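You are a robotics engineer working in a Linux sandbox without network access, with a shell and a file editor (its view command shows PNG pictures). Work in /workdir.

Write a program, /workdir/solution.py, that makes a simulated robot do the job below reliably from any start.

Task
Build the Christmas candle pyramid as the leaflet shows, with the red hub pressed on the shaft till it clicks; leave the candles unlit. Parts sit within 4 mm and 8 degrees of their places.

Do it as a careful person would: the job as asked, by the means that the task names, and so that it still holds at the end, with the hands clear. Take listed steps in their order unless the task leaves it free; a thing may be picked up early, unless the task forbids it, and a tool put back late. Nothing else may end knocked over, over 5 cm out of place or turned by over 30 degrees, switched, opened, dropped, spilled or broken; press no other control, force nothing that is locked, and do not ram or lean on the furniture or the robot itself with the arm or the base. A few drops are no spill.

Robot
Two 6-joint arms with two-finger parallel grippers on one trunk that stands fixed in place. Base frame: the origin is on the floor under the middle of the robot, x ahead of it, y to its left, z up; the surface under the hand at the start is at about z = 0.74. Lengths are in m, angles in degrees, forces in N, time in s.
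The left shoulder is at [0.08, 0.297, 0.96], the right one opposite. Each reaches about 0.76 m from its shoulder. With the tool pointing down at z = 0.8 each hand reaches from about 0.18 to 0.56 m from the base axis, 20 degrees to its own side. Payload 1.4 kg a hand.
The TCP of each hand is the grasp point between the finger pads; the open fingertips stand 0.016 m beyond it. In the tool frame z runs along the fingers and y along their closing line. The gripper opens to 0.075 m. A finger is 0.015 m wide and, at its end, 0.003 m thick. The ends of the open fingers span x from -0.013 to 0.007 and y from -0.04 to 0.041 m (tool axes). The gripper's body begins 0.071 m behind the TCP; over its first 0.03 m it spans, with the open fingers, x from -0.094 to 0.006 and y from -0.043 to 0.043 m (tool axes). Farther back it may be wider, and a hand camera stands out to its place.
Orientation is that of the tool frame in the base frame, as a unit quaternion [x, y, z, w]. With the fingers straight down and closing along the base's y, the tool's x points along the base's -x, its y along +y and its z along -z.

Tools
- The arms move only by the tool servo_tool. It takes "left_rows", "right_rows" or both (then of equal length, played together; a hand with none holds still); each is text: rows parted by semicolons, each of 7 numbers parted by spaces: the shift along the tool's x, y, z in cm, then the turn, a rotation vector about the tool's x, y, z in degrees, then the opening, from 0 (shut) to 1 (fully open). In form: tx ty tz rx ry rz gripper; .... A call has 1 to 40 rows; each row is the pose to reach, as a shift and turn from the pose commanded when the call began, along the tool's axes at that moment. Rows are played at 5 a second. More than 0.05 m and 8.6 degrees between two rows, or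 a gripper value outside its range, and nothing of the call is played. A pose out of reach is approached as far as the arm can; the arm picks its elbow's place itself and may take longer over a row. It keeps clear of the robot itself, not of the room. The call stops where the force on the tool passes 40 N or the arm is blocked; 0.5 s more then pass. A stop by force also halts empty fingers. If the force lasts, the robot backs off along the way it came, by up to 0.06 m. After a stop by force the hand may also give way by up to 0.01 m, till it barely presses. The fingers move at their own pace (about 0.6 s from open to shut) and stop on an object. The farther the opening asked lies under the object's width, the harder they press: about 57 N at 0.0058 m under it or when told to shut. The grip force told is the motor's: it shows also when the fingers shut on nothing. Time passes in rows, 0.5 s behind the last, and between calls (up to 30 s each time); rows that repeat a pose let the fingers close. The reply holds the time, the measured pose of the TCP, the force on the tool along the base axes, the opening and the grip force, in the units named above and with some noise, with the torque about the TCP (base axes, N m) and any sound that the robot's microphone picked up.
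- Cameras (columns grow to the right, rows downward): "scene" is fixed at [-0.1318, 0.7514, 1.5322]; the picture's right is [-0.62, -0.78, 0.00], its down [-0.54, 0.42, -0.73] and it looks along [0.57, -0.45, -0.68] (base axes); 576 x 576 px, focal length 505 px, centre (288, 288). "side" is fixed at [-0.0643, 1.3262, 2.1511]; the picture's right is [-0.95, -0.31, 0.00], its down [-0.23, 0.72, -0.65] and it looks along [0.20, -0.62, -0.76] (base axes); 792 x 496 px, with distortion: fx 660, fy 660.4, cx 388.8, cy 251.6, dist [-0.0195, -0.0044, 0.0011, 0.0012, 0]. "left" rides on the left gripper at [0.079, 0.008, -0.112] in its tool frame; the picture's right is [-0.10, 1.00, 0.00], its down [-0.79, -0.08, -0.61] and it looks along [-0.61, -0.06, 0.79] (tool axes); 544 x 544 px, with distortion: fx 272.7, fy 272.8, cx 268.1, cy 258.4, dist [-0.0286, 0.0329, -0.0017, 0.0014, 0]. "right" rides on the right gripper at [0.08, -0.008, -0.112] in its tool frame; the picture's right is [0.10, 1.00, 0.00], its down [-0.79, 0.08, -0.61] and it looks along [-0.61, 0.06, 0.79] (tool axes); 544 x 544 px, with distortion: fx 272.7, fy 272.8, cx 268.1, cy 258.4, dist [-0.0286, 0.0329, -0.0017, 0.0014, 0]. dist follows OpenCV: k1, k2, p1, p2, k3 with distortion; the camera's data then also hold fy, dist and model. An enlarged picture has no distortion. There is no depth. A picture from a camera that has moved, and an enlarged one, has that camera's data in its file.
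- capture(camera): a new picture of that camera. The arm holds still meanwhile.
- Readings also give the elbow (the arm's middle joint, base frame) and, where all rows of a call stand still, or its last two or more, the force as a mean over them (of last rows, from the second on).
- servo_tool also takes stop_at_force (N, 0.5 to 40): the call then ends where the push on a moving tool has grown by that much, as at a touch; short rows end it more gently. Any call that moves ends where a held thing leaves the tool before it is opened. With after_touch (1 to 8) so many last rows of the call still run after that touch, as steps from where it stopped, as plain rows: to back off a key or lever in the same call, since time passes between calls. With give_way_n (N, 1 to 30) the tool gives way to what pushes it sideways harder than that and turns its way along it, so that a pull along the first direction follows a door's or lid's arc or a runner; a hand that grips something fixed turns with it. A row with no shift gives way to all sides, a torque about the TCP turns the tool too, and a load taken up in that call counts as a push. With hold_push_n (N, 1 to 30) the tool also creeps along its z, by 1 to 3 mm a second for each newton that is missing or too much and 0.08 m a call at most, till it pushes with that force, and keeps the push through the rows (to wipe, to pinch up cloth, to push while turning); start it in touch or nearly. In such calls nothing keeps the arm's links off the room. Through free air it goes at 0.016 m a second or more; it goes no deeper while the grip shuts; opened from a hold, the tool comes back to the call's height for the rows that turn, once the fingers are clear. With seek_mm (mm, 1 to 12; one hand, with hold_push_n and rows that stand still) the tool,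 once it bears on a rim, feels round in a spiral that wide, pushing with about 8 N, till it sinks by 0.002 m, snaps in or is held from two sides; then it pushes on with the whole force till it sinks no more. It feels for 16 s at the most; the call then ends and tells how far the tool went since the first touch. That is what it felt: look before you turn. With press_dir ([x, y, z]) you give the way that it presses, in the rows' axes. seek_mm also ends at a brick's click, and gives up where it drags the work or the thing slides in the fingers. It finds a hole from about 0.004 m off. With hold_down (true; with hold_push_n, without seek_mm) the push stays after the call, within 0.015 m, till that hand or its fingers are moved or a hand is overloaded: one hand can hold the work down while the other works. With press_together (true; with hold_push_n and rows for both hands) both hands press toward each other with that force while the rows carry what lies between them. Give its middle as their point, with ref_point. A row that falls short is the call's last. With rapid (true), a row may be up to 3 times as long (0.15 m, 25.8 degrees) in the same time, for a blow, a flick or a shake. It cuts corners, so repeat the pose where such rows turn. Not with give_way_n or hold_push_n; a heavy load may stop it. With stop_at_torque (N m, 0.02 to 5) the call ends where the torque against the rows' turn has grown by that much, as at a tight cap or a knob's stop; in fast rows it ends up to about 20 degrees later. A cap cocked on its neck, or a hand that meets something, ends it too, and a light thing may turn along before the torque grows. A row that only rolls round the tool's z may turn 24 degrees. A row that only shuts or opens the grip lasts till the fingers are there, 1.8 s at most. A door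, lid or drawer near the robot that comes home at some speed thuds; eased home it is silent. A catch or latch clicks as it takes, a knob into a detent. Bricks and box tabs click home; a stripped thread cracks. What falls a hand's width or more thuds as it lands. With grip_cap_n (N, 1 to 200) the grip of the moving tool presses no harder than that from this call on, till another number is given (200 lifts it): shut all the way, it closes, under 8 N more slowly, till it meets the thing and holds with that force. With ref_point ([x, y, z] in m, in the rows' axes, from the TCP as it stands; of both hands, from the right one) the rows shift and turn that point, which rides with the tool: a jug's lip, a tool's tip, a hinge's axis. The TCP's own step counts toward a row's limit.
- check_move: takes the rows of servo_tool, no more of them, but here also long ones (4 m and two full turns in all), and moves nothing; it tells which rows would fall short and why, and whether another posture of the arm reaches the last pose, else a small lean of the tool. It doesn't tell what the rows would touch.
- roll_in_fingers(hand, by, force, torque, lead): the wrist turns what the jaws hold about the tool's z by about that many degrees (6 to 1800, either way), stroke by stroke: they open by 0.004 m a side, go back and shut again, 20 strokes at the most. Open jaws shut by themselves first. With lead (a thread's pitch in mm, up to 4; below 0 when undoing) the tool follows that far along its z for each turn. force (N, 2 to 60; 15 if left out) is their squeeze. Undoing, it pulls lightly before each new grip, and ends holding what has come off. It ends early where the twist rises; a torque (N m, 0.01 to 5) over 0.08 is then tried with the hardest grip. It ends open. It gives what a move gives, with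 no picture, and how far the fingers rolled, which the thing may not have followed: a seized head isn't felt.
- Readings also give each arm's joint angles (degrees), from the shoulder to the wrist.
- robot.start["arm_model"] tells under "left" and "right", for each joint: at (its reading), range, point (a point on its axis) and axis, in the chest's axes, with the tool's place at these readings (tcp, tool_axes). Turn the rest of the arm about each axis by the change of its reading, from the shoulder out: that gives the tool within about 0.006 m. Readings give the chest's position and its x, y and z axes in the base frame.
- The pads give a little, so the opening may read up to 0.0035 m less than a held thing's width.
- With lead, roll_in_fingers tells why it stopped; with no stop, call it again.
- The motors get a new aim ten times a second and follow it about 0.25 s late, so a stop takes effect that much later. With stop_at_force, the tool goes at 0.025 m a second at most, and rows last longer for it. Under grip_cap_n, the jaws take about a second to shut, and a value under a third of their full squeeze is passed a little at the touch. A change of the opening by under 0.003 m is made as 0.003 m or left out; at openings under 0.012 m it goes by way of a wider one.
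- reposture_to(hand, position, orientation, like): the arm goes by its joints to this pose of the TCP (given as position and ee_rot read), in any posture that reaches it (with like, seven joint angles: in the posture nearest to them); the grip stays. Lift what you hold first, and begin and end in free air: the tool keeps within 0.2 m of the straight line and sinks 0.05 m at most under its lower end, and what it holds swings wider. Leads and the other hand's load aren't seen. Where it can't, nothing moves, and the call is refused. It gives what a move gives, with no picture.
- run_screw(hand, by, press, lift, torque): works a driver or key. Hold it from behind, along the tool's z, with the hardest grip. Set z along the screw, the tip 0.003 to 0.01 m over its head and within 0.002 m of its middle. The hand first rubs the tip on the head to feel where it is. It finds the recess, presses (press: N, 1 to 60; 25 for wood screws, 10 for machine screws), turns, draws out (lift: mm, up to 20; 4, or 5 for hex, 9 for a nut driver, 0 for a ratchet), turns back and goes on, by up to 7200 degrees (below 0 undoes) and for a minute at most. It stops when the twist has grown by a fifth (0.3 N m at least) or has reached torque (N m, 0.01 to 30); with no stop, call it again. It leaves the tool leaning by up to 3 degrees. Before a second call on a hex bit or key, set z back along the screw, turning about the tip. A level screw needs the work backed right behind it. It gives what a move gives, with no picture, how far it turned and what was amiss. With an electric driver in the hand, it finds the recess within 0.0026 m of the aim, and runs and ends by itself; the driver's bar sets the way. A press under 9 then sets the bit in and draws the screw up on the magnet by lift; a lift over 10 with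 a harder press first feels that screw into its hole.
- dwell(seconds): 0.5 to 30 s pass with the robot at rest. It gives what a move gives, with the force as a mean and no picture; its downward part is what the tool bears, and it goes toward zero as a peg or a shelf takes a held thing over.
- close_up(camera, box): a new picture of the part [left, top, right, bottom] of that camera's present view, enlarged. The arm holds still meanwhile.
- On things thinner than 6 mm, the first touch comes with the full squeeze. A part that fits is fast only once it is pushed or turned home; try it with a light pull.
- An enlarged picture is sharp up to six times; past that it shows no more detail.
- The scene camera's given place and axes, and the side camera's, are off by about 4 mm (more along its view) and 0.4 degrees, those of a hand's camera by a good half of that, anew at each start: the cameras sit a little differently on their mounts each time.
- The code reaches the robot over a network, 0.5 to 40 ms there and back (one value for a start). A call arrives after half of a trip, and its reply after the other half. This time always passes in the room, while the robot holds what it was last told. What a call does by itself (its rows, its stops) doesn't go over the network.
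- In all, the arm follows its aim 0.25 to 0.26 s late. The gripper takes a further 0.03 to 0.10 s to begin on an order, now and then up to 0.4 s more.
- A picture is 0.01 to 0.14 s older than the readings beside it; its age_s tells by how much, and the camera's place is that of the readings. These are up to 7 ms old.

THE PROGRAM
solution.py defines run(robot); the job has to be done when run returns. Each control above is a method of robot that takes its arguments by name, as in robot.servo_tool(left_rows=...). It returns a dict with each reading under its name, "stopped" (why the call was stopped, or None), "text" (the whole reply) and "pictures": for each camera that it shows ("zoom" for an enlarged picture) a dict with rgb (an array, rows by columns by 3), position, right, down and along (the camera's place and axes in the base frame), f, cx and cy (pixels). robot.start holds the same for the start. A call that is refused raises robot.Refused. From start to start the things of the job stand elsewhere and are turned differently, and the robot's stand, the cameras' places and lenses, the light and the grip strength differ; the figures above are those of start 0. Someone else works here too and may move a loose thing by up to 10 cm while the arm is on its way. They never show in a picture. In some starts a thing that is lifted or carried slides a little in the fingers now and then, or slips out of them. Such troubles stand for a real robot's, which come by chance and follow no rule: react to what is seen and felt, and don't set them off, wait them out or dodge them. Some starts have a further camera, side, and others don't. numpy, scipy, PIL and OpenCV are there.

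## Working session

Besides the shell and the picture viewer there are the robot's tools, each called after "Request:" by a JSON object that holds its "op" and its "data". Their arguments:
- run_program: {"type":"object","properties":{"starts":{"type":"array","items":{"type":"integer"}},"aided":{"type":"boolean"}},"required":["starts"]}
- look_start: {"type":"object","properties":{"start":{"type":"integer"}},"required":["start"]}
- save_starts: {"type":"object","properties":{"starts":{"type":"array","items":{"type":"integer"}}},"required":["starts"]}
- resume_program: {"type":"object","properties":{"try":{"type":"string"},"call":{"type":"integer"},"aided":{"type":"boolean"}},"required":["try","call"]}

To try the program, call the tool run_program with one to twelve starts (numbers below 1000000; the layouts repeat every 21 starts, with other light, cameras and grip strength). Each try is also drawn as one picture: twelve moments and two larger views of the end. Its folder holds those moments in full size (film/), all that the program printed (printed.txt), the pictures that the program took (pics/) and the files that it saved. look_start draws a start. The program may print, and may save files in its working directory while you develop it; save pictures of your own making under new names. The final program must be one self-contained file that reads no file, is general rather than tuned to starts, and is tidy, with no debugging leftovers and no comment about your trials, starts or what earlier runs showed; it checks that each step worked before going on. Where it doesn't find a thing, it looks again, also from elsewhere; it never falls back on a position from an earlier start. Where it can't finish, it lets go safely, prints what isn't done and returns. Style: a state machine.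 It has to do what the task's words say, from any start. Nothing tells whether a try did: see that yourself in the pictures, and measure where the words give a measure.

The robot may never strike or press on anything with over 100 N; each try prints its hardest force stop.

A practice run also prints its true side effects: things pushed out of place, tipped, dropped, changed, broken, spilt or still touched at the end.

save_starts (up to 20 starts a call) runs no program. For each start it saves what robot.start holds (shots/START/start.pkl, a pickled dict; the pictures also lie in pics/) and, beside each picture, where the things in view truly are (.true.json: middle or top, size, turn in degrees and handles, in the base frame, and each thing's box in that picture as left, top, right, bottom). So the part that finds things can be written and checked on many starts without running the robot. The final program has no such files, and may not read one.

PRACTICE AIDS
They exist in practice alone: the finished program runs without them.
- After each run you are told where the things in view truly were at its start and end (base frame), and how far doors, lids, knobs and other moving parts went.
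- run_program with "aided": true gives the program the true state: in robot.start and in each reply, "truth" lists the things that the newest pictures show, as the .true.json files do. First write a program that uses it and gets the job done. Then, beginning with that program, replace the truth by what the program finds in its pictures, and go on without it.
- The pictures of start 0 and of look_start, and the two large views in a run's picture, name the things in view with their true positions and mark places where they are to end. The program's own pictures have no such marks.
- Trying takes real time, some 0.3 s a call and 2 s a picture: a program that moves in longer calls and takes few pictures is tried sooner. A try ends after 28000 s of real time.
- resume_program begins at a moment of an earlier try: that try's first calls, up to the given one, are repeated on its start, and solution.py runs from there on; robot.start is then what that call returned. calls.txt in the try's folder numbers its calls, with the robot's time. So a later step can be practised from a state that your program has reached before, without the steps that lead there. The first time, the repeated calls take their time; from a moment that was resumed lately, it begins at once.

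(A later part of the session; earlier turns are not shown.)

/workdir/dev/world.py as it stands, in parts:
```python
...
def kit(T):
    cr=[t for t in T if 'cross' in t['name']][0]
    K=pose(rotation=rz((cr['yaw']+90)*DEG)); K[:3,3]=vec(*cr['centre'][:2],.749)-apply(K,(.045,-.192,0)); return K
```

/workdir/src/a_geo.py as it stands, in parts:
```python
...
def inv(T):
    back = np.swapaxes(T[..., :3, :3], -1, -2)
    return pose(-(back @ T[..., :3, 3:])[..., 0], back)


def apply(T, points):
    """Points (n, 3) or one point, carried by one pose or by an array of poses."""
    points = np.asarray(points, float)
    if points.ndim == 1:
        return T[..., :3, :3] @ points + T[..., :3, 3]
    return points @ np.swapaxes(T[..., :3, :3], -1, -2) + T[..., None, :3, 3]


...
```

```bash
cd /workdir; cat src/j_hands.py dev/survey.py dev/expD.py dev/hook.py dev/mk.sh dev/zoom.py dev/dry.py dev/fake.py dev/replay.py dev/lk.py dev/base.py dev/logs.py dev/world.py
```

```text
# ---------------------------------------------------------------------------------------------
# Handling: each step is aimed and checked through the hand's camera.
# ---------------------------------------------------------------------------------------------

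class Lost(Exception):
    """A thing is not where it was believed to be."""


class Hands:
    def __init__(self, world):
        self.world = world

    def in_hand(self, thing, scale=1.0):
        """How a thing may shift and swing between the pads, in the tool's axes."""
        lever = np.eye(6)
        lever[:3, 3:] = np.cross(thing.local[:3, 3], np.eye(3))
        return lever @ spread(vec(2, 0.6, 2) * scale, vec(2, 4, 2) * scale) @ lever.T

    def carriers(self, seat, scale=1.0):
        """The parts under a seat, each with its doubt."""
        return {part: part.doubt(vec(1, 1, 0.3) * scale, 0.2 * scale, 0.7 * scale) if part.parent is None else
                part.doubt(0.4 * scale, 1.0 * scale, 3 * scale) for part in seat.carrier.chain()}

    def sight(self, arm, thing, loose, spot=None, reaches=(5, 2.5, 1.2)):
        """Looks at a thing; raises Lost if it isn't there."""
        spot = spot or (thing.middle, thing.shape.radius * 1.15)
        fit = self.world.look(arm, loose, [spot], reaches)
        share, count = fit.support(thing)
        if share < 0.45 or count < 20:
            raise Lost(thing)
        return fit

    def close_on(self, thing, grip, doubt):
        """From just behind the grip's pose: aims, goes in and shuts the fingers."""
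        arm = grip.arm
        self.sight(arm, thing, {thing: doubt}, reaches=(9, 5, 2.5, 1.2))
        arm.glide(thing.T @ grip.G @ pose((0, 0, -12 * MM)), 10 * MM)
        bias = np.zeros(3)
        for _ in range(3):
            T = shifted(thing.T @ grip.G, bias)
            arm.settle(T, T[:3, 2] * 10 * MM)
            self.sight(arm, thing, {thing: doubt / 4}, reaches=(3, 1.5))
            miss = gap(arm.hand.T, thing.T @ grip.G)[:3]
            log('   grasp miss', miss @ T[:3, :3] * 1000)
            if (np.abs(miss @ T[:3, :3]) < vec(2, 1.3, 2) * MM).all():
                break
            bias += 0.7 * (arm.shortfall() - bias)
        arm.set_grip(0)
        log('   width', arm.width * 1000, grip.width * 1000)
        if not -6 * MM < arm.width - grip.width < 4 * MM:
            arm.set_grip(grip.width + TAKE_GAP)
            raise Lost(thing)

    def let_go(self, arm):
        arm.set_grip(arm.width + LEAVE_GAP + 1 * MM)
        arm.held = None
        arm.glide(arm.hand.T @ pose((0, 0, -BACK_OFF)), 8 * MM)

    def take(self, thing, grip):
        world, arm = self.world, grip.arm
        world.park(world.other(arm))
        world.travel(arm, arm.angles(thing.T @ grip.G @ pose((0, 0, -BACK_OFF)))[0], grip.width + TAKE_GAP)
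        self.close_on(thing, grip, thing.doubt(2.5, 1.5, None if thing.kind.name != 'turntable' else 3))
        thing.attach(arm.hand)
        arm.held, thing.seat = thing, None
        arm.glide(shifted(arm.hand.T, EZ * 25 * MM), 6 * MM)
        self.sight(arm, thing, {thing: self.in_hand(thing)})

    def hand_over(self, thing, grip, posture):
        world, taker = self.world, grip.arm
        giver = world.other(taker)
        world.park(taker)
        world.travel(giver, posture)
        self.sight(giver, thing, {thing: self.in_hand(thing)})
        world.travel(taker, taker.angles(thing.T @ grip.G @ pose((0, 0, -BACK_OFF)))[0], grip.width + TAKE_GAP)
        self.close_on(thing, grip, thing.doubt(3, 1.5))
        thing.attach(taker.hand)
        taker.held = thing
        self.let_go(giver)
        self.sight(taker, thing, {thing: self.in_hand(thing)})
        world.park(giver)

    def put(self, arm, seat, X):
        """Brings the held thing over its seat, where its pose will be X, and into it."""
        world, thing = self.world, arm.held
        peg = thing.kind.peg

        def over(height, bias=0.0):
            return shifted(seat.goal(thing), EZ * height + bias) @ inv(thing.local)

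        def miss(scale, reaches):
            spot = (seat.T[:3, 3] + thing.T[:3, 3]) / 2, max(45 * MM, 0.6 * thing.shape.radius)
            self.sight(arm, thing, {thing: self.in_hand(thing, scale), **self.carriers(seat, scale)}, spot, reaches)
            return seat.miss(thing)

        world.park(world.other(arm))
        world.travel(arm, arm.angles(shifted(X, EZ * (peg + 15 * MM)) @ inv(thing.local))[0])
        miss(1, (8, 4, 2, 1.2))
        bias = np.zeros(3)
        for attempt in range(8):
            arm.settle(over(peg + 2.5 * MM, bias), -EZ * 10 * MM)
            off = miss(0.4, (2.5, 1.2))
            log('   hover', off[:3] * 1000 + EZ * peg * 1000, off[3:] / DEG, 'short', arm.shortfall() * 1000)
            if norm(off[:2]) < 0.8 * MM and off[2] < -peg:
                break
            bias += 0.7 * (arm.shortfall() - bias)
        arm.glide(over(peg - 5 * MM, bias), 3 * MM)
        off = miss(0.4, (2.5, 1.2))
        log('   entered', off[:3] * 1000 + EZ * peg * 1000, off[3:] / DEG, arm.force)
        arm.glide(over(0, bias), 4 * MM, force=-EZ * 3)
        off = miss(0.5, (3, 1.2))
        log('   down', off[:3] * 1000, off[3:] / DEG, arm.force)
        if norm(off[:3]) > 4 * MM:
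            raise Blocked('not seated')
        arm.glide(over(0.5 * MM, bias), 4 * MM)
        thing.attach(seat.carrier)
        thing.seat = seat
        self.let_go(arm)
        self.sight(arm, thing, {thing: thing.doubt(1.2, 2.5), **self.carriers(seat, 0.7)})
        off = seat.miss(thing)
        log('   final', off[:3] * 1000, off[3:] / DEG, 'at', thing.local[:3, 3] * 1000)
SURVEY=dict(left=[((-.05,.03,0),(0,0,-1),0),((-.19,.12,0),(0,.2,-1),-.6),((-.16,.31,0),(0,-.1,-1),.6),((.02,.28,0),(.2,0,-1),0),((-.08,.2,0),(.5,0,-1),0),((-.19,-.05,0),(0,-.2,-1),0)],
            right=[((-.19,-.3,0),(0,0,-1),0),((-.17,-.1,0),(0,0,-1),.6),((0,-.12,0),(.3,0,-1),0),((0,-.3,0),(.2,0,-1),-.6)])
def survey(w,robot,each=None):
    L,R=w.arms
    R.glide(R.stand@pose((.27,-.22,1.02),tool_axes(0,0)),30*MM)
    for a,y in ((L,.08),(R,-.15)):
        if a is R:
            w.park(L); R.anchor=L.stand@pose(R.root); R.moved_to(R.reading)
        for dy in (0,-.07,.07):
            w.travel(a,w.vantage(a,vec(-.13,y+dy,0),.42,vec(.3,0,-1)))
            if w.locate(a): break
            log('not located')
        else: raise Blocked('no tray')
        for spot,toward,spin in SURVEY[a.side]:
            w.travel(a,w.vantage(a,vec(*spot),.35,vec(*toward),spin))
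            f=w.look(a,{},[(vec(*spot),.17)],(14,7,3.5,1.5))
def truth_world(robot):
    w=World(robot); survey(w,robot); T=robot.start['truth']; K=w.kinds
    cr=[t for t in T if 'cross' in t['name']][0]
    Kp=pose(rotation=rz((cr['yaw']+90)*DEG)); Kp[:3,3]=vec(*cr['centre'][:2],.749)-apply(Kp,(.045,-.192,0))
    add=lambda k,P:w.things.append(Thing(K[k],P))
    add('base',pose()); add('cross',pose((.045,-.192,0))); add('turntable',pose((.045,-.319,.001))); add('hub',pose((-.075,-.343,0),rz(30*DEG)))
    for i in range(4): add('pillar',pose((-.088,-.138-.046*i,.002)))
    for i in range(4): add('candle',pose((-.162,-.055-.048*i,.002)))
    for t in T:
        c=apply(inv(Kp),t['centre'])
        if 'paddle' in t['name'] and t['tilt']==0 and abs(t['yaw']-cr['yaw'])<2: add('paddle',pose((c[0]-.0526,c[1],.007)))
        if 'tree' in t['name'] and t['tilt']==0: add('tree',pose(c-(0,0,.0335)))
        if 'snow' in t['name'] and t['tilt']==0: add('snowman',pose(c-(0,0,.0295)))
    return w
def scene_zoom(w,spot,r):
    a=w.arms[0]; a.robot.note('scene',state=_state(w)); zoom(a.robot,'scene',a.robot.start['pictures']['scene'],apply(inv(a.stand),spot),r)
RNG=np.random.default_rng(0)
def show(w,arm):
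    "the other hand looks at the held thing from the side"
    o=w.other(arm); t=arm.held; side=np.sign(o.root[1]); 
    w.travel(arm,w.first_free(arm,arm.angles(np.array([pose(apply(arm.stand,(.4,-side*.04,z)),rz(h)@t.T[:3,:3])@inv(t.local) for z in(.98,1.0,.96) for h in np.arange(-180,180,20)*DEG]))[0][np.argsort(-arm.angles(np.array([pose(apply(arm.stand,(.4,-side*.04,z)),rz(h)@t.T[:3,:3])@inv(t.local) for z in(.98,1.0,.96) for h in np.arange(-180,180,20)*DEG]))[1])][:20],10*MM))
    w.look(arm,{t:Hands(w).in_hand(t)})
    for toward in (vec(.5,-side,-.05),):
        w.travel(o,w.vantage(o,t.middle,.22,toward))
        w.look(o,{t:t.doubt(3,1)},[(t.middle,t.shape.radius*1.1),(t.T[:3,3],.025)],(8,4,2))
    w.park(o)
def transfer(w,thing,seats,view=False):
    H=Hands(w); log('=====',thing.kind.name,'call',w.arms[0].robot.n)
    while not thing.seat:
        t0=time.time(); seats=[s for s in seats if not any(t.seat is s for t in w.things)]; arm=w.holder(thing)
        if arm:
            score,seat,X=best_seat(w,arm,seats)
            if score>0:
                log('put',arm.side,'%.1f'%(score*1000),'lean %.0f'%(math.acos(-(X@inv(thing.local))[2,2])/DEG),'call',arm.robot.n); H.put(arm,seat,X); continue
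        for passes in (1,2) if arm else (0,1,2):
            score,grips,posture=route(w,thing,seats,passes,RNG)
            if score>2*MM: break
        else: raise Blocked('no route')
        log('route',[(g.arm.side,round(math.acos(-g.G[2,2])/DEG),round(apply(g.G,(-.003,0,.006))[2]*1000)) for g in grips],'%.1f'%(score*1000),'%.1fs'%(time.time()-t0))
        if arm: H.hand_over(thing,grips[1],posture)
        else:
            H.take(thing,grips[0])
            if view:
                try: show(w,grips[0].arm)
                except Blocked as e: log('no show',e)
def run(robot):
    robot=Rec(robot); w=truth_world(robot)
    base,tt=w.named('base')[0],w.named('turntable')[0]
    try:
        transfer(w,tt,[Seat(base,pose((0,0,.006)))],True)
        S=[Seat(tt,pose(polar(.035,(k*2-1)*math.pi/3,.0137))) for k in range(3)]
        for k,t in enumerate(w.named('snowman')+w.named('tree')): transfer(w,t,S,k<2)
        S=[Seat(base,pose(polar(.0735,k*math.pi/4,.008))) for k in (1,-1,3,-3)]
        for k,t in enumerate(w.named('pillar')): transfer(w,t,S[:2] if k<2 else S,k==0)
        transfer(w,w.named('cross')[0],[Seat(base,pose((0,0,.132)))],True)
    except (Blocked,Lost) as e: print('blocked',repr(e)); log('blocked',repr(e))
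# ---- dev hooks
import pickle as _pk
_n=[0]
def _state(w):
    return dict(things=[(t.kind.name,t.T,w.things.index(t.parent) if t.parent in w.things else ([a.hand for a in w.arms].index(t.parent)-2 if t.parent else None)) for t in w.things],
                arms=[dict(T=a.hand.T,cam=a.camera.local,width=a.width,stand=a.stand,state=a.state,cov=a.covariance,cmd=a.aim(),read=a.reading,force=a.force) for a in w.arms])
def overlay(view,frames,solids=None,scale=1,fit=None,size=None):
    if size: scale=size/view.rgb.shape[1]
    im=cv2.resize(view.rgb,None,fx=scale,fy=scale,interpolation=cv2.INTER_CUBIC if scale>=1 else cv2.INTER_AREA)
    for o in fit.outlines:
        if o.view is view:
            px=view.distorted(view.pixels(o.points())[0])*scale
            for p,s in zip(px,o.support): cv2.circle(im,tuple(np.int32((p-.5)*16)),10,(0,255,0) if s>.25 else (255,0,255),-1,cv2.LINE_AA,4)
    return im
_fit=World.fit
def _fit2(self,arm,views,loose,reaches):
    before=_state(self); h0=arm.hand.T; l0={t:t.local for t in loose}
    f=_fit(self,arm,views,loose,reaches); _n[0]+=1
    u=np.r_[[MM]*3,[DEG]*3]; fm=lambda g:' '.join('%5.1f'%v for v in g/u)
    log('look %d %s tray %.2f/%d hand %s'%(_n[0],arm.side[0],*f.support(self.tray),fm(gap(h0,arm.hand.T))))
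    for t in loose: log('     %-9s %.2f/%-3d %s | sd %s'%(t.kind.name,*f.support(t),fm(gap(l0[t],t.local)),fm(np.sqrt(np.diag(f.spread(t))))))
    arm.robot.note('fit',id=_n[0],side=arm.side,pics=[v.pic for v in views],before=before,after=_state(self),loose={self.things.index(t):c for t,c in loose.items()},reaches=reaches)
    cv2.imwrite('look%03d.jpg'%_n[0],np.hstack([overlay(v,None,fit=f) for v in views])[:,:,::-1],[1,88])
    return f
World.fit=_fit2
_snap=Arm.snap
def _snap2(self,*a):
    v=_snap(self,*a); v.pic=self.robot.k; return v
Arm.snap=_snap2
_logf=open('dev.txt','w')
def log(*a):
    print(*a,file=_logf); _logf.flush()
np.set_printoptions(precision=2,suppress=True,linewidth=190)
#!/bin/bash
# dev build: sources, hooks and an experiment
cd /workdir; cat src/*.py dev/rec.py dev/hook.py "$@" > solution.py; python3 -m py_compile solution.py
def proj0(p,X):
    X=np.asarray(X)-p['position']; z=X@p['along']
    return p['f']*(X@p['right'])/z+p['cx'], p['f']*(X@p['down'])/z+p['cy'], z
def zoom(robot,cam,p,X,r,least=46):
    u,v,z=proj0(p,X); H,W=p['rgb'].shape[:2]; h=min(max(least,int(r*p['f']/z)),H//2-1)
    u=min(max(u,h),W-h); v=min(max(v,h),H-h)
    return robot.close_up(camera=cam, box=[int(u-h),int(v-h),int(u-h)+2*h,int(v-h)+2*h])
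import sys,os,time,runpy; sys.path.insert(0,'/workdir/dev')
import numpy as np
from fake import Fake
from truths import things
os.makedirs('/workdir/tmp/dry',exist_ok=True); os.chdir('/workdir/tmp/dry')
for s in map(int,sys.argv[1:]):
    r=Fake(s); t=time.time(); g={}; exec(compile(open('/workdir/solution.py').read(),'solution.py','exec'),g)
    cr=[t for t in things(s) if 'cross' in t['name']][0]; pose=g['pose']
    K=pose(rotation=g['rz'](np.radians(cr['yaw']+90))); K[:3,3]=np.array([*cr['centre'][:2],.749])-g['apply'](K,(.045,-.192,0))
    def locate(w,arm):
        arm.anchor=g['inv'](K)@pose(arm.root); arm.moved_to(arm.reading); return True
    g['World'].locate=locate
    class NoFit:
        def support(s,*a): return 1,100
    def look(w,arm,*a,**k): return NoFit()
    g['World'].look=look
    old=g['Arm'].set_grip
    def close_on(h,thing,grip,doubt):
        grip.arm.glide(thing.T@grip.G); r.held[grip.arm.side]=grip.width; grip.arm.set_grip(0)
    g['Hands'].close_on=close_on
    g['FRICTION_LAG']=np.zeros(6); g['STIFFNESS']=1e9
    g['run'](r); print(s,'time %.1f'%(time.time()-t),'calls',r.calls,'rows',r.rows,'pics',r.pics)
# dev: a kinematic stand-in for the robot, to try the logic offline
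import pickle, numpy as np
from scipy.spatial.transform import Rotation as R_
class Fake:
    class Refused(Exception): pass
    def __init__(s,n,truth=True):
        import json
        s.start=pickle.load(open(f'/workdir/shots/{n}/start.pkl','rb')); s.r={k:v for k,v in s.start.items() if k!='pictures'}
        if truth:
            from truths import things
            s.start['truth']=things(n)
        s.T={h:s._pose(h) for h in('left','right')}; s.T0=dict(s.T); s.held=dict(left=0,right=0); s.rows=0; s.calls=0; s.pics=0
    def _pose(s,h):
        T=np.eye(4); T[:3,3]=s.r[h+'_position']; T[:3,:3]=R_.from_quat(s.r[h+'_ee_rot']).as_matrix(); return T
    def servo_tool(s,**kw):
        s.calls+=1
        for h in('left','right'):
            if h+'_rows' in kw:
                rows=np.array([[float(v) for v in r.split()] for r in kw[h+'_rows'].split(';')]); s.rows+=len(rows)
                assert len(rows)<=40
                S=np.eye(4); S[:3,3]=rows[-1,:3]/100; S[:3,:3]=R_.from_rotvec(np.radians(rows[-1,3:6])).as_matrix(); s.T[h]=s.T[h]@S
                s.r[h+'_position']=list(s.T[h][:3,3]); s.r[h+'_ee_rot']=list(R_.from_matrix(s.T[h][:3,:3]).as_quat()); s.r[h+'_gripper_width']=rows[-1,6]*.075 or s.held[h]
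        return dict(s.r,pictures={},stopped=None)
    def dwell(s,**kw): return dict(s.r,pictures={},stopped=None)
    def _pic(s,camera):
        p=dict(s.start['pictures'][camera]); s.pics+=1
        if camera in s.T:
            M=s.T[camera]@np.linalg.inv(s.T0[camera])
            p['position']=M[:3,:3]@p['position']+M[:3,3]
            for k in('right','down','along'): p[k]=M[:3,:3]@p[k]
        p['rgb']=np.zeros_like(p['rgb']); return p
    def capture(s,camera): return dict(pictures={camera:s._pic(camera)},stopped=None)
    def close_up(s,camera,box): return dict(pictures={'zoom':s._pic(camera)},stopped=None)
# dev: feeds a run's replies to the present solution.py, till the kinds of call differ
import sys,os,time,runpy; sys.path.insert(0,'/workdir/dev')
from logs import *
run=os.path.abspath(sys.argv[1]); L=[e for e in load(run) if e['name']!='note']; last=int(sys.argv[2]) if len(sys.argv)>2 else 10**9
class End(BaseException): pass
class Replay:
    class Refused(Exception): pass
    def __init__(s): s.i=0; s.start=s.get(L[0])
    def get(s,e): return dict(e['r'],pictures={c:pic(run,e,c) for c in e['r']['pictures']})
    def __getattr__(s,name):
        def f(**kw):
            s.i+=1
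            if s.i>=len(L) or s.i>last or L[s.i]['name']!=name: raise End(f'call {s.i}: {name}')
            return s.get(L[s.i])
        return f
os.system('rm -rf /workdir/tmp/rep'); os.makedirs('/workdir/tmp/rep'); os.chdir('/workdir/tmp/rep')
try: runpy.run_path('/workdir/solution.py')['run'](Replay())
except End as e: print('replay ends at',e)
import sys,cv2,glob,numpy as np
run=glob.glob(f'/workdir/runs/{sys.argv[1]}*')[0] if sys.argv[1][0].isdigit() else sys.argv[1]; size=int(sys.argv[2]); cols=int(sys.argv[3]); ims=[]
for a in sys.argv[4:]:
    if a[0]=='p':
        ims.append(cv2.imread(glob.glob(f'{run}/pics/{int(a[1:]):03d}_*.png')[0])); continue
    k,*w=a.split('.'); im=cv2.imread(f'{run}/look{int(k):03d}.jpg'); n=im.shape[1]//im.shape[0]
    for i in (map(int,w) if w else range(n)):
        t=im[:,i*im.shape[0]:(i+1)*im.shape[0]].copy(); cv2.putText(t,f'{k}.{i}',(4,20),0,.7,(0,255,255),2); ims.append(t)
ims=[cv2.resize(i,(size,size),interpolation=cv2.INTER_AREA) for i in ims]; ims+=[ims[0]*0]*(-len(ims)%cols)
cv2.imwrite('/workdir/tmp/a.png',np.vstack([np.hstack(ims[k:k+cols]) for k in range(0,len(ims),cols)]))
import sys,os; sys.path.insert(0,'/workdir/dev')
for _f in sorted(os.listdir('/workdir/src')):
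    if _f.endswith('.py'): exec(compile(open('/workdir/src/'+_f).read(),_f,'exec'))
from logs import *
np.set_printoptions(precision=2,suppress=True,linewidth=190)
def save(f,im): cv2.imwrite(f,np.ascontiguousarray(im[:,:,::-1]))
def read_pose(r,h): return pose(r[h+'_position'],Rotation.from_quat(r[h+'_ee_rot']).as_matrix())
def overlay(view,frames,solids=None,scale=1,fit=None,size=None):
    if size: scale=size/view.rgb.shape[1]
    im=cv2.resize(view.rgb,None,fx=scale,fy=scale,interpolation=cv2.INTER_CUBIC if scale>=1 else cv2.INTER_AREA)
    if fit:
        for o in fit.outlines:
            if o.view is view:
                px=view.distorted(view.pixels(o.points())[0])*scale
                for p,s in zip(px,o.support): cv2.circle(im,tuple(np.int32((p-.5)*16)),10,(0,255,0) if s>.25 else (255,0,255),-1,cv2.LINE_AA,4)
    elif frames:
        o=Outline(view,frames,solids or frames,spacing=4/scale,most=2000)
        for p in view.distorted(o.pixel)*scale: cv2.circle(im,tuple(np.int32((p-.5)*16)),8,(0,255,255),-1,cv2.LINE_AA,4)
    return im
def grid(ims,cols):
    h=max(i.shape[0] for i in ims); w=max(i.shape[1] for i in ims)
    out=np.zeros((h*((len(ims)+cols-1)//cols),w*cols,3),np.uint8)
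    for k,i in enumerate(ims): out[h*(k//cols):h*(k//cols)+i.shape[0],w*(k%cols):w*(k%cols)+i.shape[1]]=i
    return out
import pickle, glob, os, functools, numpy as np, cv2
def load(run):
    out=[]
    with open(f'{run}/log.pkl','rb') as f:
        while True:
            try: out.append(pickle.load(f))
            except (EOFError,pickle.UnpicklingError): break
    return out
@functools.lru_cache(None)
def numbers(run):
    return sorted({int(os.path.basename(f).split('_')[0]) for f in glob.glob(f'{run}/pics/*.png')})
def picfile(run,e,cam=None):
    cam=cam or list(e['r']['pictures'])[0]
    return f"{run}/pics/{numbers(run)[e['pic']]:03d}_{cam}.png"
def pic(run,e,cam=None):
    cam=cam or list(e['r']['pictures'])[0]
    p=dict(e['r']['pictures'][cam])
    p['rgb']=cv2.imread(picfile(run,e,cam))[:,:,::-1].copy()
    return p
# dev: a world from the truth
from truths import things as _things
SH={k:globals()[k+'_shape']() for k in 'tray base cross turntable hub pillar candle tree snowman paddle'.split()}
class FakeRobot:
    def __init__(s,n):
        import pickle
        s.start=pickle.load(open(f'/workdir/shots/{n}/start.pkl','rb'))
def kit(T):
    cr=[t for t in T if 'cross' in t['name']][0]
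    K=pose(rotation=rz((cr['yaw']+90)*DEG)); K[:3,3]=vec(*cr['centre'][:2],.749)-apply(K,(.045,-.192,0)); return K
```

View /workdir/start0/pics/000_scene.png

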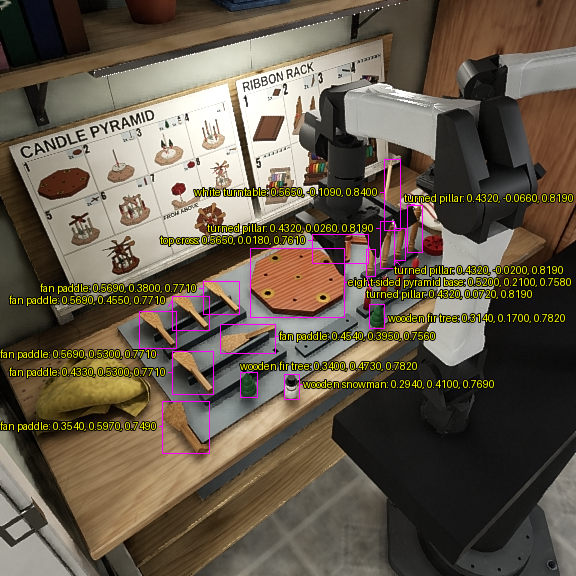

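```bash
cd /workdir; cat dev/rec.py; cat runs/016_start6/dev.txt | cut -c1-150 | head -120; ls runs
```

```text
import pickle as _pk
class Rec:
    """dev: wraps the robot, logs every call"""
    def __init__(s,robot):
        s._r=robot; s.start=robot.start; s.Refused=robot.Refused; s.n=0; s.k=0
        s._f=open('log.pkl','wb'); s._put('start',{},robot.start,0)
    def _put(s,name,kw,r,dt):
        o={k:v for k,v in r.items() if k!='pictures'}
        o['pictures']={c:{k:v for k,v in p.items() if k!='rgb'} for c,p in r['pictures'].items()}
        if r['pictures'] and name!='start': s.k+=1
        _pk.dump(dict(name=name,kw=kw,r=o,pic=s.k,n=s.n,dt=dt),s._f); s._f.flush()
    def note(s,tag,**kw):
        _pk.dump(dict(name='note',tag=tag,kw=kw,n=s.n,pic=s.k),s._f); s._f.flush()
    def __getattr__(s,name):
        def f(**kw):
            t=time.time(); r=getattr(s._r,name)(**kw); s.n+=1
            s._put(name,kw,r,time.time()-t); return r
        return f
look 1 l tray 0.73/411 hand  -0.1   0.1  -0.1  -0.0  -0.0  -0.0
look 2 l tray 0.69/854 hand   2.1   1.8  -3.5   0.0   0.1   0.4
look 3 l tray 0.65/746 hand   2.8   2.6  -0.8   0.0   0.0  -0.1
look 4 l tray 0.75/819 hand  -0.1   0.2  -0.9  -0.1   0.2   0.2
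look 5 l tray 0.73/901 hand   1.2  -1.9   0.4  -0.2   0.0  -0.1
look 6 l tray 0.71/843 hand   0.4   0.2  -0.9   0.1   0.0   0.2
look 7 l tray 0.79/700 hand   0.1  -0.8   1.7  -0.2   0.0  -0.0
look 8 r tray 0.77/447 hand  -0.1   0.2   0.0  -0.0  -0.0  -0.0
look 9 r tray 0.79/749 hand   2.8  -1.4   2.6  -1.1  -0.3  -0.4
look 10 r tray 0.73/790 hand   2.8   0.3  -0.1   0.1   0.0   0.0
look 11 r tray 0.79/755 hand  -1.6  -0.8  -4.2   0.3   0.4   0.3
look 12 r tray 0.84/573 hand  -1.0  -1.6  -4.0  -0.2  -0.2  -0.2
===== turntable call 36
route [('right', 60, 97)] 11.1 0.2s
look 13 r tray 0.98/85 hand  -0.7   1.7  -3.0   0.5   0.6  -0.2
     turntable 0.68/408  -1.9  -1.3  -0.5   0.7  -3.5  -2.9 | sd   1.5   0.2   0.6   0.1   0.2   1.2
look 14 r tray 0.98/56 hand  -0.9   1.0  -0.3   0.1   0.1   0.1
     turntable 0.68/376   0.5  -0.2  -0.3  -0.1   0.0  -0.9 | sd   1.0   0.3   0.4   0.1   0.2   0.9
   grasp miss [ 0.3   0.23 -0.41]
   width 6.7 7.8
look 15 r tray 0.96/49 hand  -1.0   0.1  -1.5  -0.1   0.3   0.0
     turntable 0.60/324  -0.9   0.9   5.9   0.3  -2.0   1.0 | sd   0.1   0.1   0.3   0.9   0.1   0.6
look 16 r tray 0.74/133 hand  -1.0   0.0  -1.5  -0.1   0.1   0.2
     turntable 0.56/167  -0.4   0.3  -1.1  -0.6  -0.2   0.2 | sd   0.1   0.1   0.4   1.0   0.2   0.6
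look 17 l tray 0.00/0 hand   0.9  -0.0   0.4   0.0  -0.4   0.1
     turntable 0.73/524  -0.6  -0.3  -0.7   0.2   4.6  -0.5 | sd   1.8   1.6   1.5   0.2   0.3   0.2
put right 11.5 lean 62 call 54
look 18 r tray 0.82/235 hand  -1.0  -0.1   0.7   0.1   0.0   0.1
     turntable 0.99/371  -2.1  -0.2   0.5  -2.9   0.6  -1.8 | sd   0.0   0.0   0.1   0.2   0.0   0.1
     base      0.95/77    0.2   0.6   0.1   0.0   0.1  -0.3 | sd   0.4   0.5   0.2   0.1   0.1   0.3
look 19 r tray 0.85/225 hand   0.7  -1.8   1.0   0.1  -0.2  -0.3
     turntable 0.99/368   0.4   0.0  -0.8   0.2   0.5   0.1 | sd   0.0   0.0   0.1   0.2   0.0   0.1
     base      0.94/89    0.1   0.2   0.0   0.0  -0.0   0.1 | sd   0.3   0.3   0.1   0.1   0.1   0.2
   hover [ 1.49  2.44 -1.29] [ 0.44 -0.3  -0.  ] short [1.02 0.78 2.29]
look 20 r tray 0.85/230 hand  -0.5   0.4   0.3   0.0  -0.1  -0.0
     turntable 0.99/365   0.7   0.0  -1.6   0.3   1.0   0.2 | sd   0.0   0.0   0.1   0.2   0.0   0.1
     base      0.91/90    0.1  -0.1  -0.0   0.0  -0.0   0.0 | sd   0.3   0.3   0.1   0.1   0.1   0.2
   hover [ 3.51 -0.21 -1.4 ] [ 0.92 -1.02 -0.  ] short [1.31 0.38 2.89]
look 21 r tray 0.87/208 hand  -0.7  -0.1   0.2   0.0  -0.0   0.1
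     turntable 0.99/368   0.9  -0.1  -1.9   0.9   1.3   0.3 | sd   0.0   0.0   0.1   0.2   0.0   0.1
     base      0.94/87   -0.1   0.1  -0.0   0.0  -0.0   0.0 | sd   0.3   0.3   0.1   0.1   0.1   0.2
   hover [ 2.2  1.6 -1.3] [ 1.05 -1.06 -0.  ] short [-0.06  1.49  3.75]
look 22 r tray 0.84/194 hand  -1.5   0.8   0.7   0.1  -0.0   0.2
     turntable 0.98/372   0.4   0.0  -0.9   0.7   0.6   0.3 | sd   0.0   0.0   0.1   0.2   0.0   0.1
     base      0.95/84    0.1   0.0  -0.0   0.0  -0.0  -0.0 | sd   0.3   0.3   0.1   0.1   0.1   0.2
   hover [ 4.38  0.05 -1.36] [ 0.73 -0.68 -0.  ] short [1.39 1.98 5.04]
look 23 r tray 0.85/189 hand   0.5  -1.1   0.2  -0.0  -0.1  -0.2
     turntable 0.97/370   0.1   0.0  -0.2   0.2   0.2   0.1 | sd   0.0   0.0   0.1   0.2   0.0   0.1
     base      0.96/80    0.1   0.2  -0.0   0.0  -0.0  -0.0 | sd   0.3   0.3   0.1   0.1   0.1   0.2
   hover [ 2.49  1.91 -1.27] [ 0.68 -0.47 -0.  ] short [2.46 2.53 5.62]
look 24 r tray 0.84/195 hand   0.5  -0.5  -0.5  -0.0   0.0  -0.1
     turntable 0.98/366   0.0  -0.0  -0.1   0.1   0.1   0.0 | sd   0.0   0.0   0.1   0.2   0.0   0.1
     base      0.93/82   -0.2  -0.2  -0.0   0.0  -0.0  -0.0 | sd   0.3   0.3   0.1   0.1   0.1   0.2
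   hover [ 0.5   0.98 -1.46] [ 0.88 -0.95 -0.  ] short [1.65 2.28 5.3 ]
look 25 r tray 0.85/194 hand   0.0  -0.4  -0.3  -0.0  -0.0  -0.0
     turntable 0.98/371   0.1   0.0  -0.1   0.1   0.1   0.0 | sd   0.0   0.0   0.1   0.2   0.0   0.1
     base      0.93/82   -0.0   0.0   0.0   0.0  -0.0  -0.0 | sd   0.3   0.3   0.1   0.1   0.1   0.2
   hover [ 2.45  0.41 -1.4 ] [ 0.81 -0.92 -0.  ] short [2.8  1.67 5.91]
look 26 r tray 0.86/192 hand  -0.2  -0.1   0.2   0.0  -0.0   0.0
     turntable 0.98/368   0.0   0.0   0.1  -0.0  -0.0   0.0 | sd   0.0   0.0   0.1   0.2   0.0   0.1
     base      0.95/82   -0.0   0.1  -0.0   0.0  -0.0  -0.0 | sd   0.3   0.3   0.1   0.1   0.1   0.2
   hover [ 1.99  1.78 -1.5 ] [ 0.84 -0.7  -0.  ] short [3.18 2.85 6.66]
look 27 r tray 0.85/183 hand  -0.9   0.8   0.1   0.0  -0.0   0.2
     turntable 0.99/369   0.0  -0.0  -0.3   0.1   0.1   0.0 | sd   0.0   0.0   0.1   0.2   0.0   0.1
     base      0.96/84   -0.0  -0.1  -0.0   0.0  -0.0  -0.1 | sd   0.3   0.3   0.1   0.1   0.1   0.2
   entered [-0.83 -0.51 -0.12] [ 0.38 -0.17  0.  ] [ 0.41 -0.5   0.7 ]
look 28 r tray 0.36/179 hand  -0.6   0.3   0.1   0.1   0.0   0.1
     turntable 0.99/365   1.3   0.1  -3.5   1.7   2.2   0.8 | sd   0.0   0.0   0.1   0.2   0.0   0.1
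     base      0.20/398  -0.3   0.6   0.1   0.0   0.0   0.1 | sd   0.3   0.3   0.1   0.0   0.1   0.1
   down [-0.46  1.86  2.12] [ 1.43 -1.74 -0.  ] [-6.49 -5.31 12.  ]
look 29 r tray 0.87/234 hand  -1.6  -1.6  -0.7  -0.1  -0.0   0.0
     turntable 0.95/421  -1.4  -1.8  -2.2   0.3  -0.5  -0.0 | sd   0.2   0.2   0.1   0.1   0.1   0.0
     base      0.92/348   1.3   0.1   0.1  -0.2   0.2  -0.0 | sd   0.3   0.4   0.1   0.0   0.1   0.1
   final [ 0.29  0.53 -1.15] [-0.21  0.1   0.  ] at [-0.29 -0.53  7.15]
===== snowman call 92
route [('left', 30, 57)] 12.5 0.7s
look 30 l tray 0.72/289 hand  -0.5  -1.0   1.4  -0.2   0.0   0.3
     snowman   0.86/192  -0.8  -1.0  -5.9  -0.3  -0.4  -0.0 | sd   0.1   0.2   0.5   0.1   0.2   0.0
look 31 l tray 0.77/284 hand  -0.7  -0.1   0.6  -0.0  -0.0  -0.0
     snowman   0.94/181   0.0   0.6   0.8   1.6   0.5   0.0 | sd   0.2   0.2   0.5   0.2   0.2   0.0
   grasp miss [-1.26  2.53 -2.16]
look 32 l tray 0.74/282 hand  -0.2  -0.1  -0.0   0.0   0.1  -0.0
     snowman   0.91/199   0.3   0.0   0.3  -0.4  -0.6  -0.0 | sd   0.2   0.2   0.4   0.2   0.2   0.0
   grasp miss [ 0.54 -0.53 -0.97]
   width 20.299999999999997 14.6
blocked Lost(<<run_path>.Thing object at 0x7f61651d73f0>)
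003_start5
004_start9
005_start9
006_start15
006_start37
007_start19
008_start18
008_start9
009_start13
009_start17
009_start37
009_start6
010_start20
010_start6
011_start6
012_start6
013_start19
014_start19
015_start6
016_start6
```

```bash
cd /workdir; python3 dev/lk.py 016 500 3 13 15 17.1 17.2; cat dev/dims.py
```

```text
from scipy.spatial import cKDTree
def refine(sets,names,builders,reach=1.5,iters=3,sd=1.0,verbose=True):
    """sets: list of (views, frames dict, free dict, solids extra). names: keys of D (scalars or arrays). builders: kind->fn"""
    keys=[]
    for n in names:
        if isinstance(n,tuple): keys.append(n)
        elif np.ndim(D[n]): D[n]=np.array(D[n],float); keys+=[(n,i) for i in np.ndindex(D[n].shape)]
        else: keys.append((n,None))
    def get(k): return D[k[0]] if k[1] is None else D[k[0]][k[1]]
    def put(k,v):
        if k[1] is None: D[k[0]]=v
        else: D[k[0]][k[1]]=v
    p0=np.array([get(k) for k in keys],float)
    kind=lambda n:n.rstrip('0123456789')
    pri={id(f):f.local.copy() for S in sets for f in S[2]}
    for it in range(iters):
        sh={k:b() for k,b in builders.items()}
        pert=[]
        for k in keys:
            v=get(k); put(k,v+0.01); d={}
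            for kk,b in builders.items():
                s=b()
                if s.edges.shape!=sh[kk].edges.shape or s.limbs.shape!=sh[kk].limbs.shape or np.abs(s.edges-sh[kk].edges).max(initial=0)>1e-9 or np.abs(s.limbs-sh[kk].limbs).max(initial=0)>1e-9: d[kk]=s
            put(k,v); pert.append(d)
        H=np.eye(len(keys))/sd**2; g=(p0-np.array([get(k) for k in keys]))/sd**2; tot=[];back=[]
        for V,F,free,extra in sets:
            for n,f in F.items():
                if kind(n) in sh: f.shape=sh[kind(n)]
            fr=list(F.values()); nm=list(F)
            for f in free:
                pass
            fit=Fit(V,fr,fr+extra,free,(reach,),most=400); fl=list(free); m=6*len(fl)
            A=np.zeros((m+len(keys),)*2); b=np.zeros(m+len(keys))
            for k,f in enumerate(fl):
                I=np.linalg.inv(free[f]); A[6*k:6*k+6,6*k:6*k+6]=I; b[6*k:6*k+6]=I@gap(f.local,pri[id(f)])
            for o in fit.outlines:
                moved,J=o.linearise(fl); Jd=np.zeros((len(o),len(keys)))
                for j,f in enumerate(fr):
                    i=np.flatnonzero(o.owner==j)
                    if not len(i): continue
                    eye=apply(inv(f.T),o.view.camera.T[:3,3]); 
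                    if kind(nm[j]) not in sh: continue
                    X0=f.shape.outline(eye)[0]; loc=X0[cKDTree(X0).query(o.local[i])[1]]
                    u0=o.view.pixels(apply(f.T,loc))[0]
                    for c,d in enumerate(pert):
                        if kind(nm[j]) in d:
                            X=d[kind(nm[j])].outline(eye)[0]; dd,ii=cKDTree(X,balanced_tree=False).query(loc)
                            Jd[i,c]=np.where(dd<5e-5,((o.view.pixels(apply(f.T,X[ii]))[0]-u0)*o.normal[i]).sum(1)/0.01,0)
                w=max(1.0,o.reach*0.3); miss=o.offset-moved[:,None]
                be=o.score*np.exp(-.5*(miss/w)**2); be/=be.sum(1,keepdims=True)+.08
                JJ=np.hstack([J,Jd]); A+=(JJ.T*be.sum(1))@JJ/(2*w)**2; b+=JJ.T@(be*miss).sum(1)/(2*w)**2
            S=np.linalg.solve(A[:m,:m],np.column_stack([A[:m,m:],b[:m]]))
            H+=A[m:,m:]-A[m:,:m]@S[:,:-1]; g+=b[m:]-A[m:,:m]@S[:,-1]; back.append((fl,S)); tot.append(fit.support()[0])
        st=np.linalg.solve(H,g)
        for k,s in zip(keys,st): put(k,get(k)+s)
        for fl,S in back:
            for f,s in zip(fl,(S[:,-1]-S[:,:-1]@st).reshape(-1,6)): f.local=nudged(f.local,s)
        if verbose: print('support',np.round(tot,3),'step',np.abs(st).max().round(2))
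    sh={k:b() for k,b in builders.items()}
    for V,F,free,extra in sets:
        for n,f in F.items():
            if kind(n) in sh: f.shape=sh[kind(n)]
    return dict(zip(keys,np.sqrt(np.diag(np.linalg.inv(H)))))
```

View /workdir/tmp/a.png

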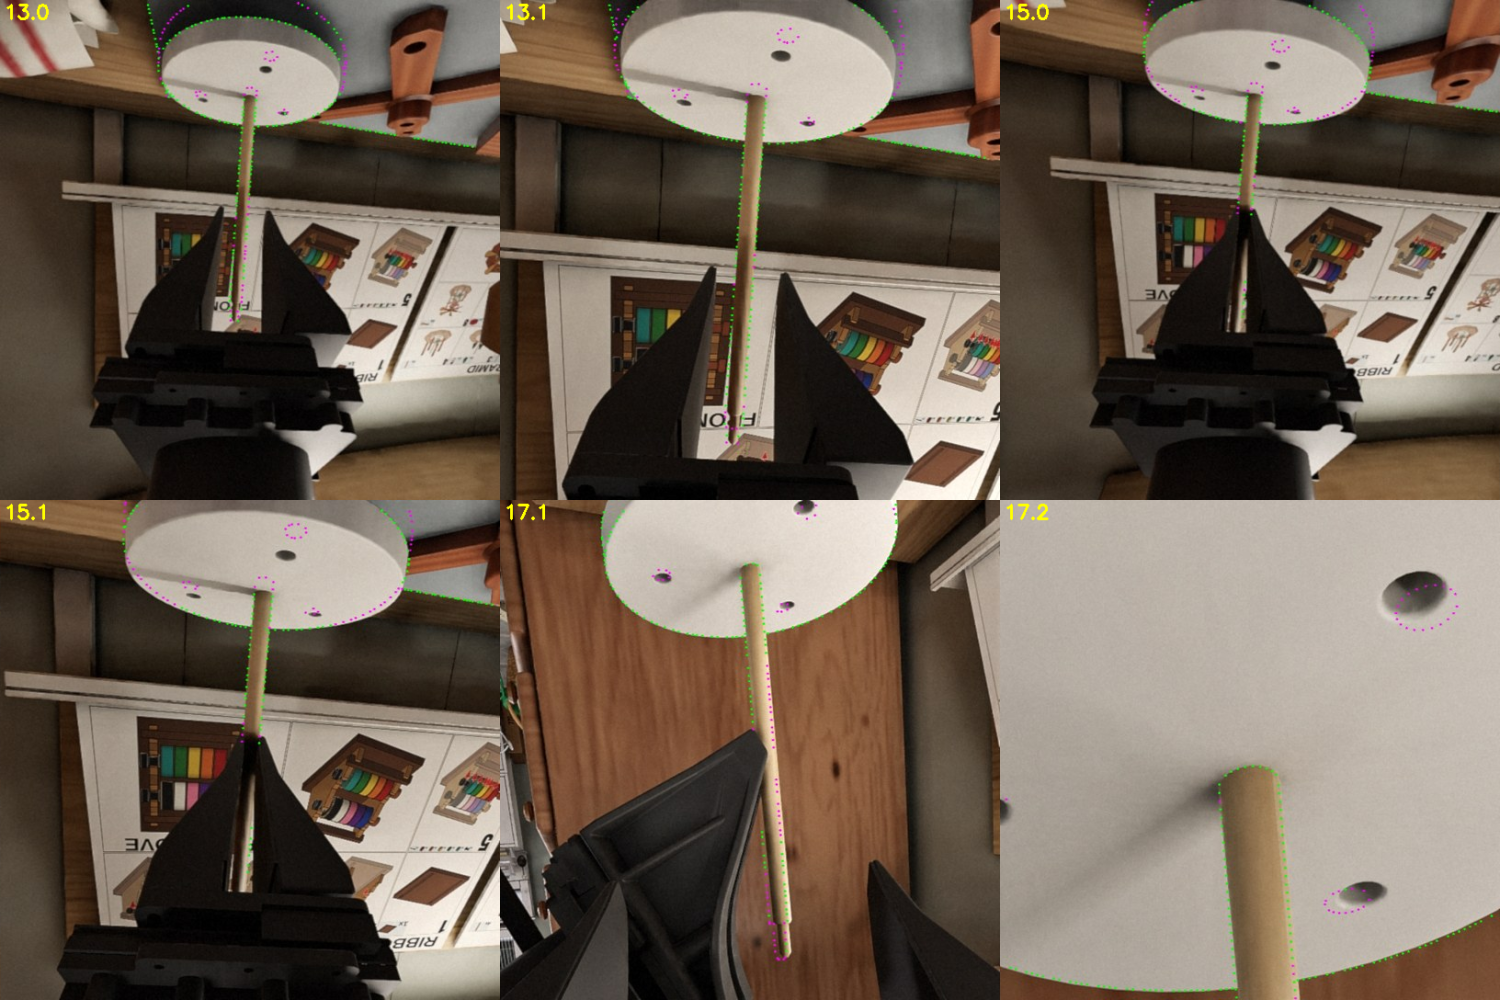

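```bash
cd /workdir; cat > dev/mm.py <<'E'
import sys,cv2,glob,numpy as np
run=glob.glob(f'/workdir/runs/{sys.argv[1]}*')[0]; size=int(sys.argv[2]); cols=int(sys.argv[3])
ims=[cv2.resize(cv2.imread(glob.glob(f'{run}/pics/{int(a):03d}_*.png')[0]),(size,size),interpolation=cv2.INTER_AREA) for a in sys.argv[4:]]
ims+=[ims[0]*0]*(-len(ims)%cols)
cv2.imwrite('/workdir/tmp/a.png',np.vstack([np.hstack(ims[k:k+cols]) for k in range(0,len(ims),cols)]))
E
ls runs/014_start19/pics | head -40 | tr '\n' ' '; python3 dev/mm.py 014 380 4 3 5 7 9 11 13 16 18 20 22 1 14; cat dev/truths.py
python3 - <<'E'
import sys; sys.path.insert(0,'/workdir/dev')
exec(open('/workdir/dev/base.py').read()); exec(open('/workdir/dev/world.py').read())
for s in range(21):
    T=_things(s); K=kit(T); cr=[t for t in T if 'cross' in t['name']][0]; out=[]
    for t in T:
        c=apply(inv(K),t['centre'])*1000
        if 'paddle' in t['name'] and not (t['tilt']==0 and abs(t['yaw']-cr['yaw'])<2): out.append('P(%d,%d,%d t%d)'%(*c,t['tilt']))
        if 'tree' in t['name'] or 'snow' in t['name']: out.append(('T' if 'tree' in t['name'] else 'S')+'(%d,%d,%d%s)'%(*c,' t%d'%t['tilt'] if t['tilt'] else ''))
    print(s,' '.join(sorted(out)))
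E
```

```text
000_left.json 000_left.png 000_right.json 000_right.png 000_scene.json 000_scene.png 000_side.json 000_side.png 004_left.json 004_left.png 006_left.json 006_left.png 007_zoom.json 007_zoom.png 009_left.json 009_left.png 010_zoom.json 010_zoom.png 013_left.json 013_left.png 014_zoom.json 014_zoom.png 016_left.json 016_left.png 017_zoom.json 017_zoom.png 019_left.json 019_left.png 020_zoom.json 020_zoom.png 023_left.json 023_left.png 024_zoom.json 024_zoom.png import json,glob,sys
def things(s):
    out=[]
    for f in glob.glob(f'/workdir/shots/{s}/pics/*.true.json'):
        for t in json.load(open(f))['things']:
            if not any(o['name']==t['name'] and o['centre']==t['centre'] for o in out): out.append(t)
    return sorted(out,key=lambda t:(t['name'],t['centre']))
if __name__=='__main__':
    for s in sys.argv[1:]:
        print('start',s)
        for t in things(s): print('  ',t['name'],t['centre'],t['size'],t['yaw'],t['tilt'],t['foot_top_z'], {k:v for k,v in t.items() if k not in('name','centre','size','yaw','tilt','foot_top_z','box')} or '')
0 P(-165,387,0 t49) P(-65,185,7 t36) S(-225,199,20) T(-179,263,33) T(-205,-39,33)
1 P(-204,153,10 t93) S(-106,139,29) T(-179,243,33) T(-224,-120,24)
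2 P(-137,328,22 t1) S(-234,215,20) T(-164,53,36) T(-202,-57,33)
3 P(-215,179,2 t32) S(-58,221,29) T(-189,-258,33) T(-196,316,33)
4 P(-168,344,5 t36) P(51,340,13 t9) S(-244,83,20) T(-199,138,33) T(-206,-175,33)
5 P(-212,98,4 t20) S(-187,212,29) T(-221,-24,24) T(-240,194,24)
6 P(-108,237,21 t33) P(-247,286,-4 t33) P(65,335,13 t9) S(-231,72,20) T(-183,-234,33) T(-200,159,33)
7 P(-129,333,23 t12) P(-170,164,15 t30) S(-115,102,29) T(-114,-72,33) T(-179,231,33)
8 P(-223,289,3 t82) P(85,368,5 t36) S(-208,109,29) T(-202,21,33) T(-224,196,24)
9 P(-170,376,7 t82) P(-24,324,22 t0) S(-194,148,29) T(-205,-234,33) T(-229,79,24)
10 P(-22,144,13 t9) P(-231,265,3 t82) P(85,326,7 t36) P(96,173,7 t36) S(-206,47,29) T(-219,-2,24) T(-92,123,12 t103)
11 P(-199,233,4 t19) P(-77,226,19 t14) P(72,251,15 t25) S(-162,55,32) T(-100,111,12 t103) T(-161,0,36)
12 P(-221,174,7 t82) P(-53,223,7 t36) P(68,336,17 t31) S(-161,55,32) T(-156,-242,33) T(-227,60,24)
13 P(-150,404,7 t82) P(-227,184,3 t82) P(-28,150,12 t82) P(79,244,13 t40) S(-162,55,32) T(-206,-84,33) T(-209,313,33)
14 P(-111,182,12 t4) P(-176,399,7 t82) P(-180,272,7 t36) S(-161,55,32) T(-221,-110,24) T(-221,88,24)
15 P(-159,354,16 t20) P(69,175,18 t11) S(-225,63,20) T(-224,163,24) T(-231,-5,3 t104)
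16 P(-101,333,22 t0) P(-21,159,18 t30) P(-221,218,2 t32) S(81,185,29) T(-123,119,15 t90) T(-161,0,36)
17 P(65,332,18 t12) P(72,141,7 t36) S(-232,100,20) T(-191,352,33) T(-222,9,24)
18 P(-97,331,23 t9) S(-205,317,29) T(-222,-6,24) T(-233,74,24)
19 P(-135,332,23 t15) P(-218,70,2 t32) P(49,207,22 t5) P(80,340,6 t32) S(-107,108,29) T(-131,-10,33) T(-197,237,33)
20 P(-207,289,4 t20) S(-112,124,12 t94) T(-197,125,33) T(-198,-90,33)Traceback (most recent call last):
  File "/workdir/dev/mm.py", line 3, in <module>
    ims=[cv2.resize(cv2.imread(glob.glob(f'{run}/pics/{int(a):03d}_*.png')[0]),(size,size),interpolation=cv2.INTER_AREA) for a in sys.argv[4:]]
                               ~~~~~~~~~~~~~~~~~~~~~~~~~~~~~~~~~~~~~~~~~~~^^^
IndexError: list index out of range
```

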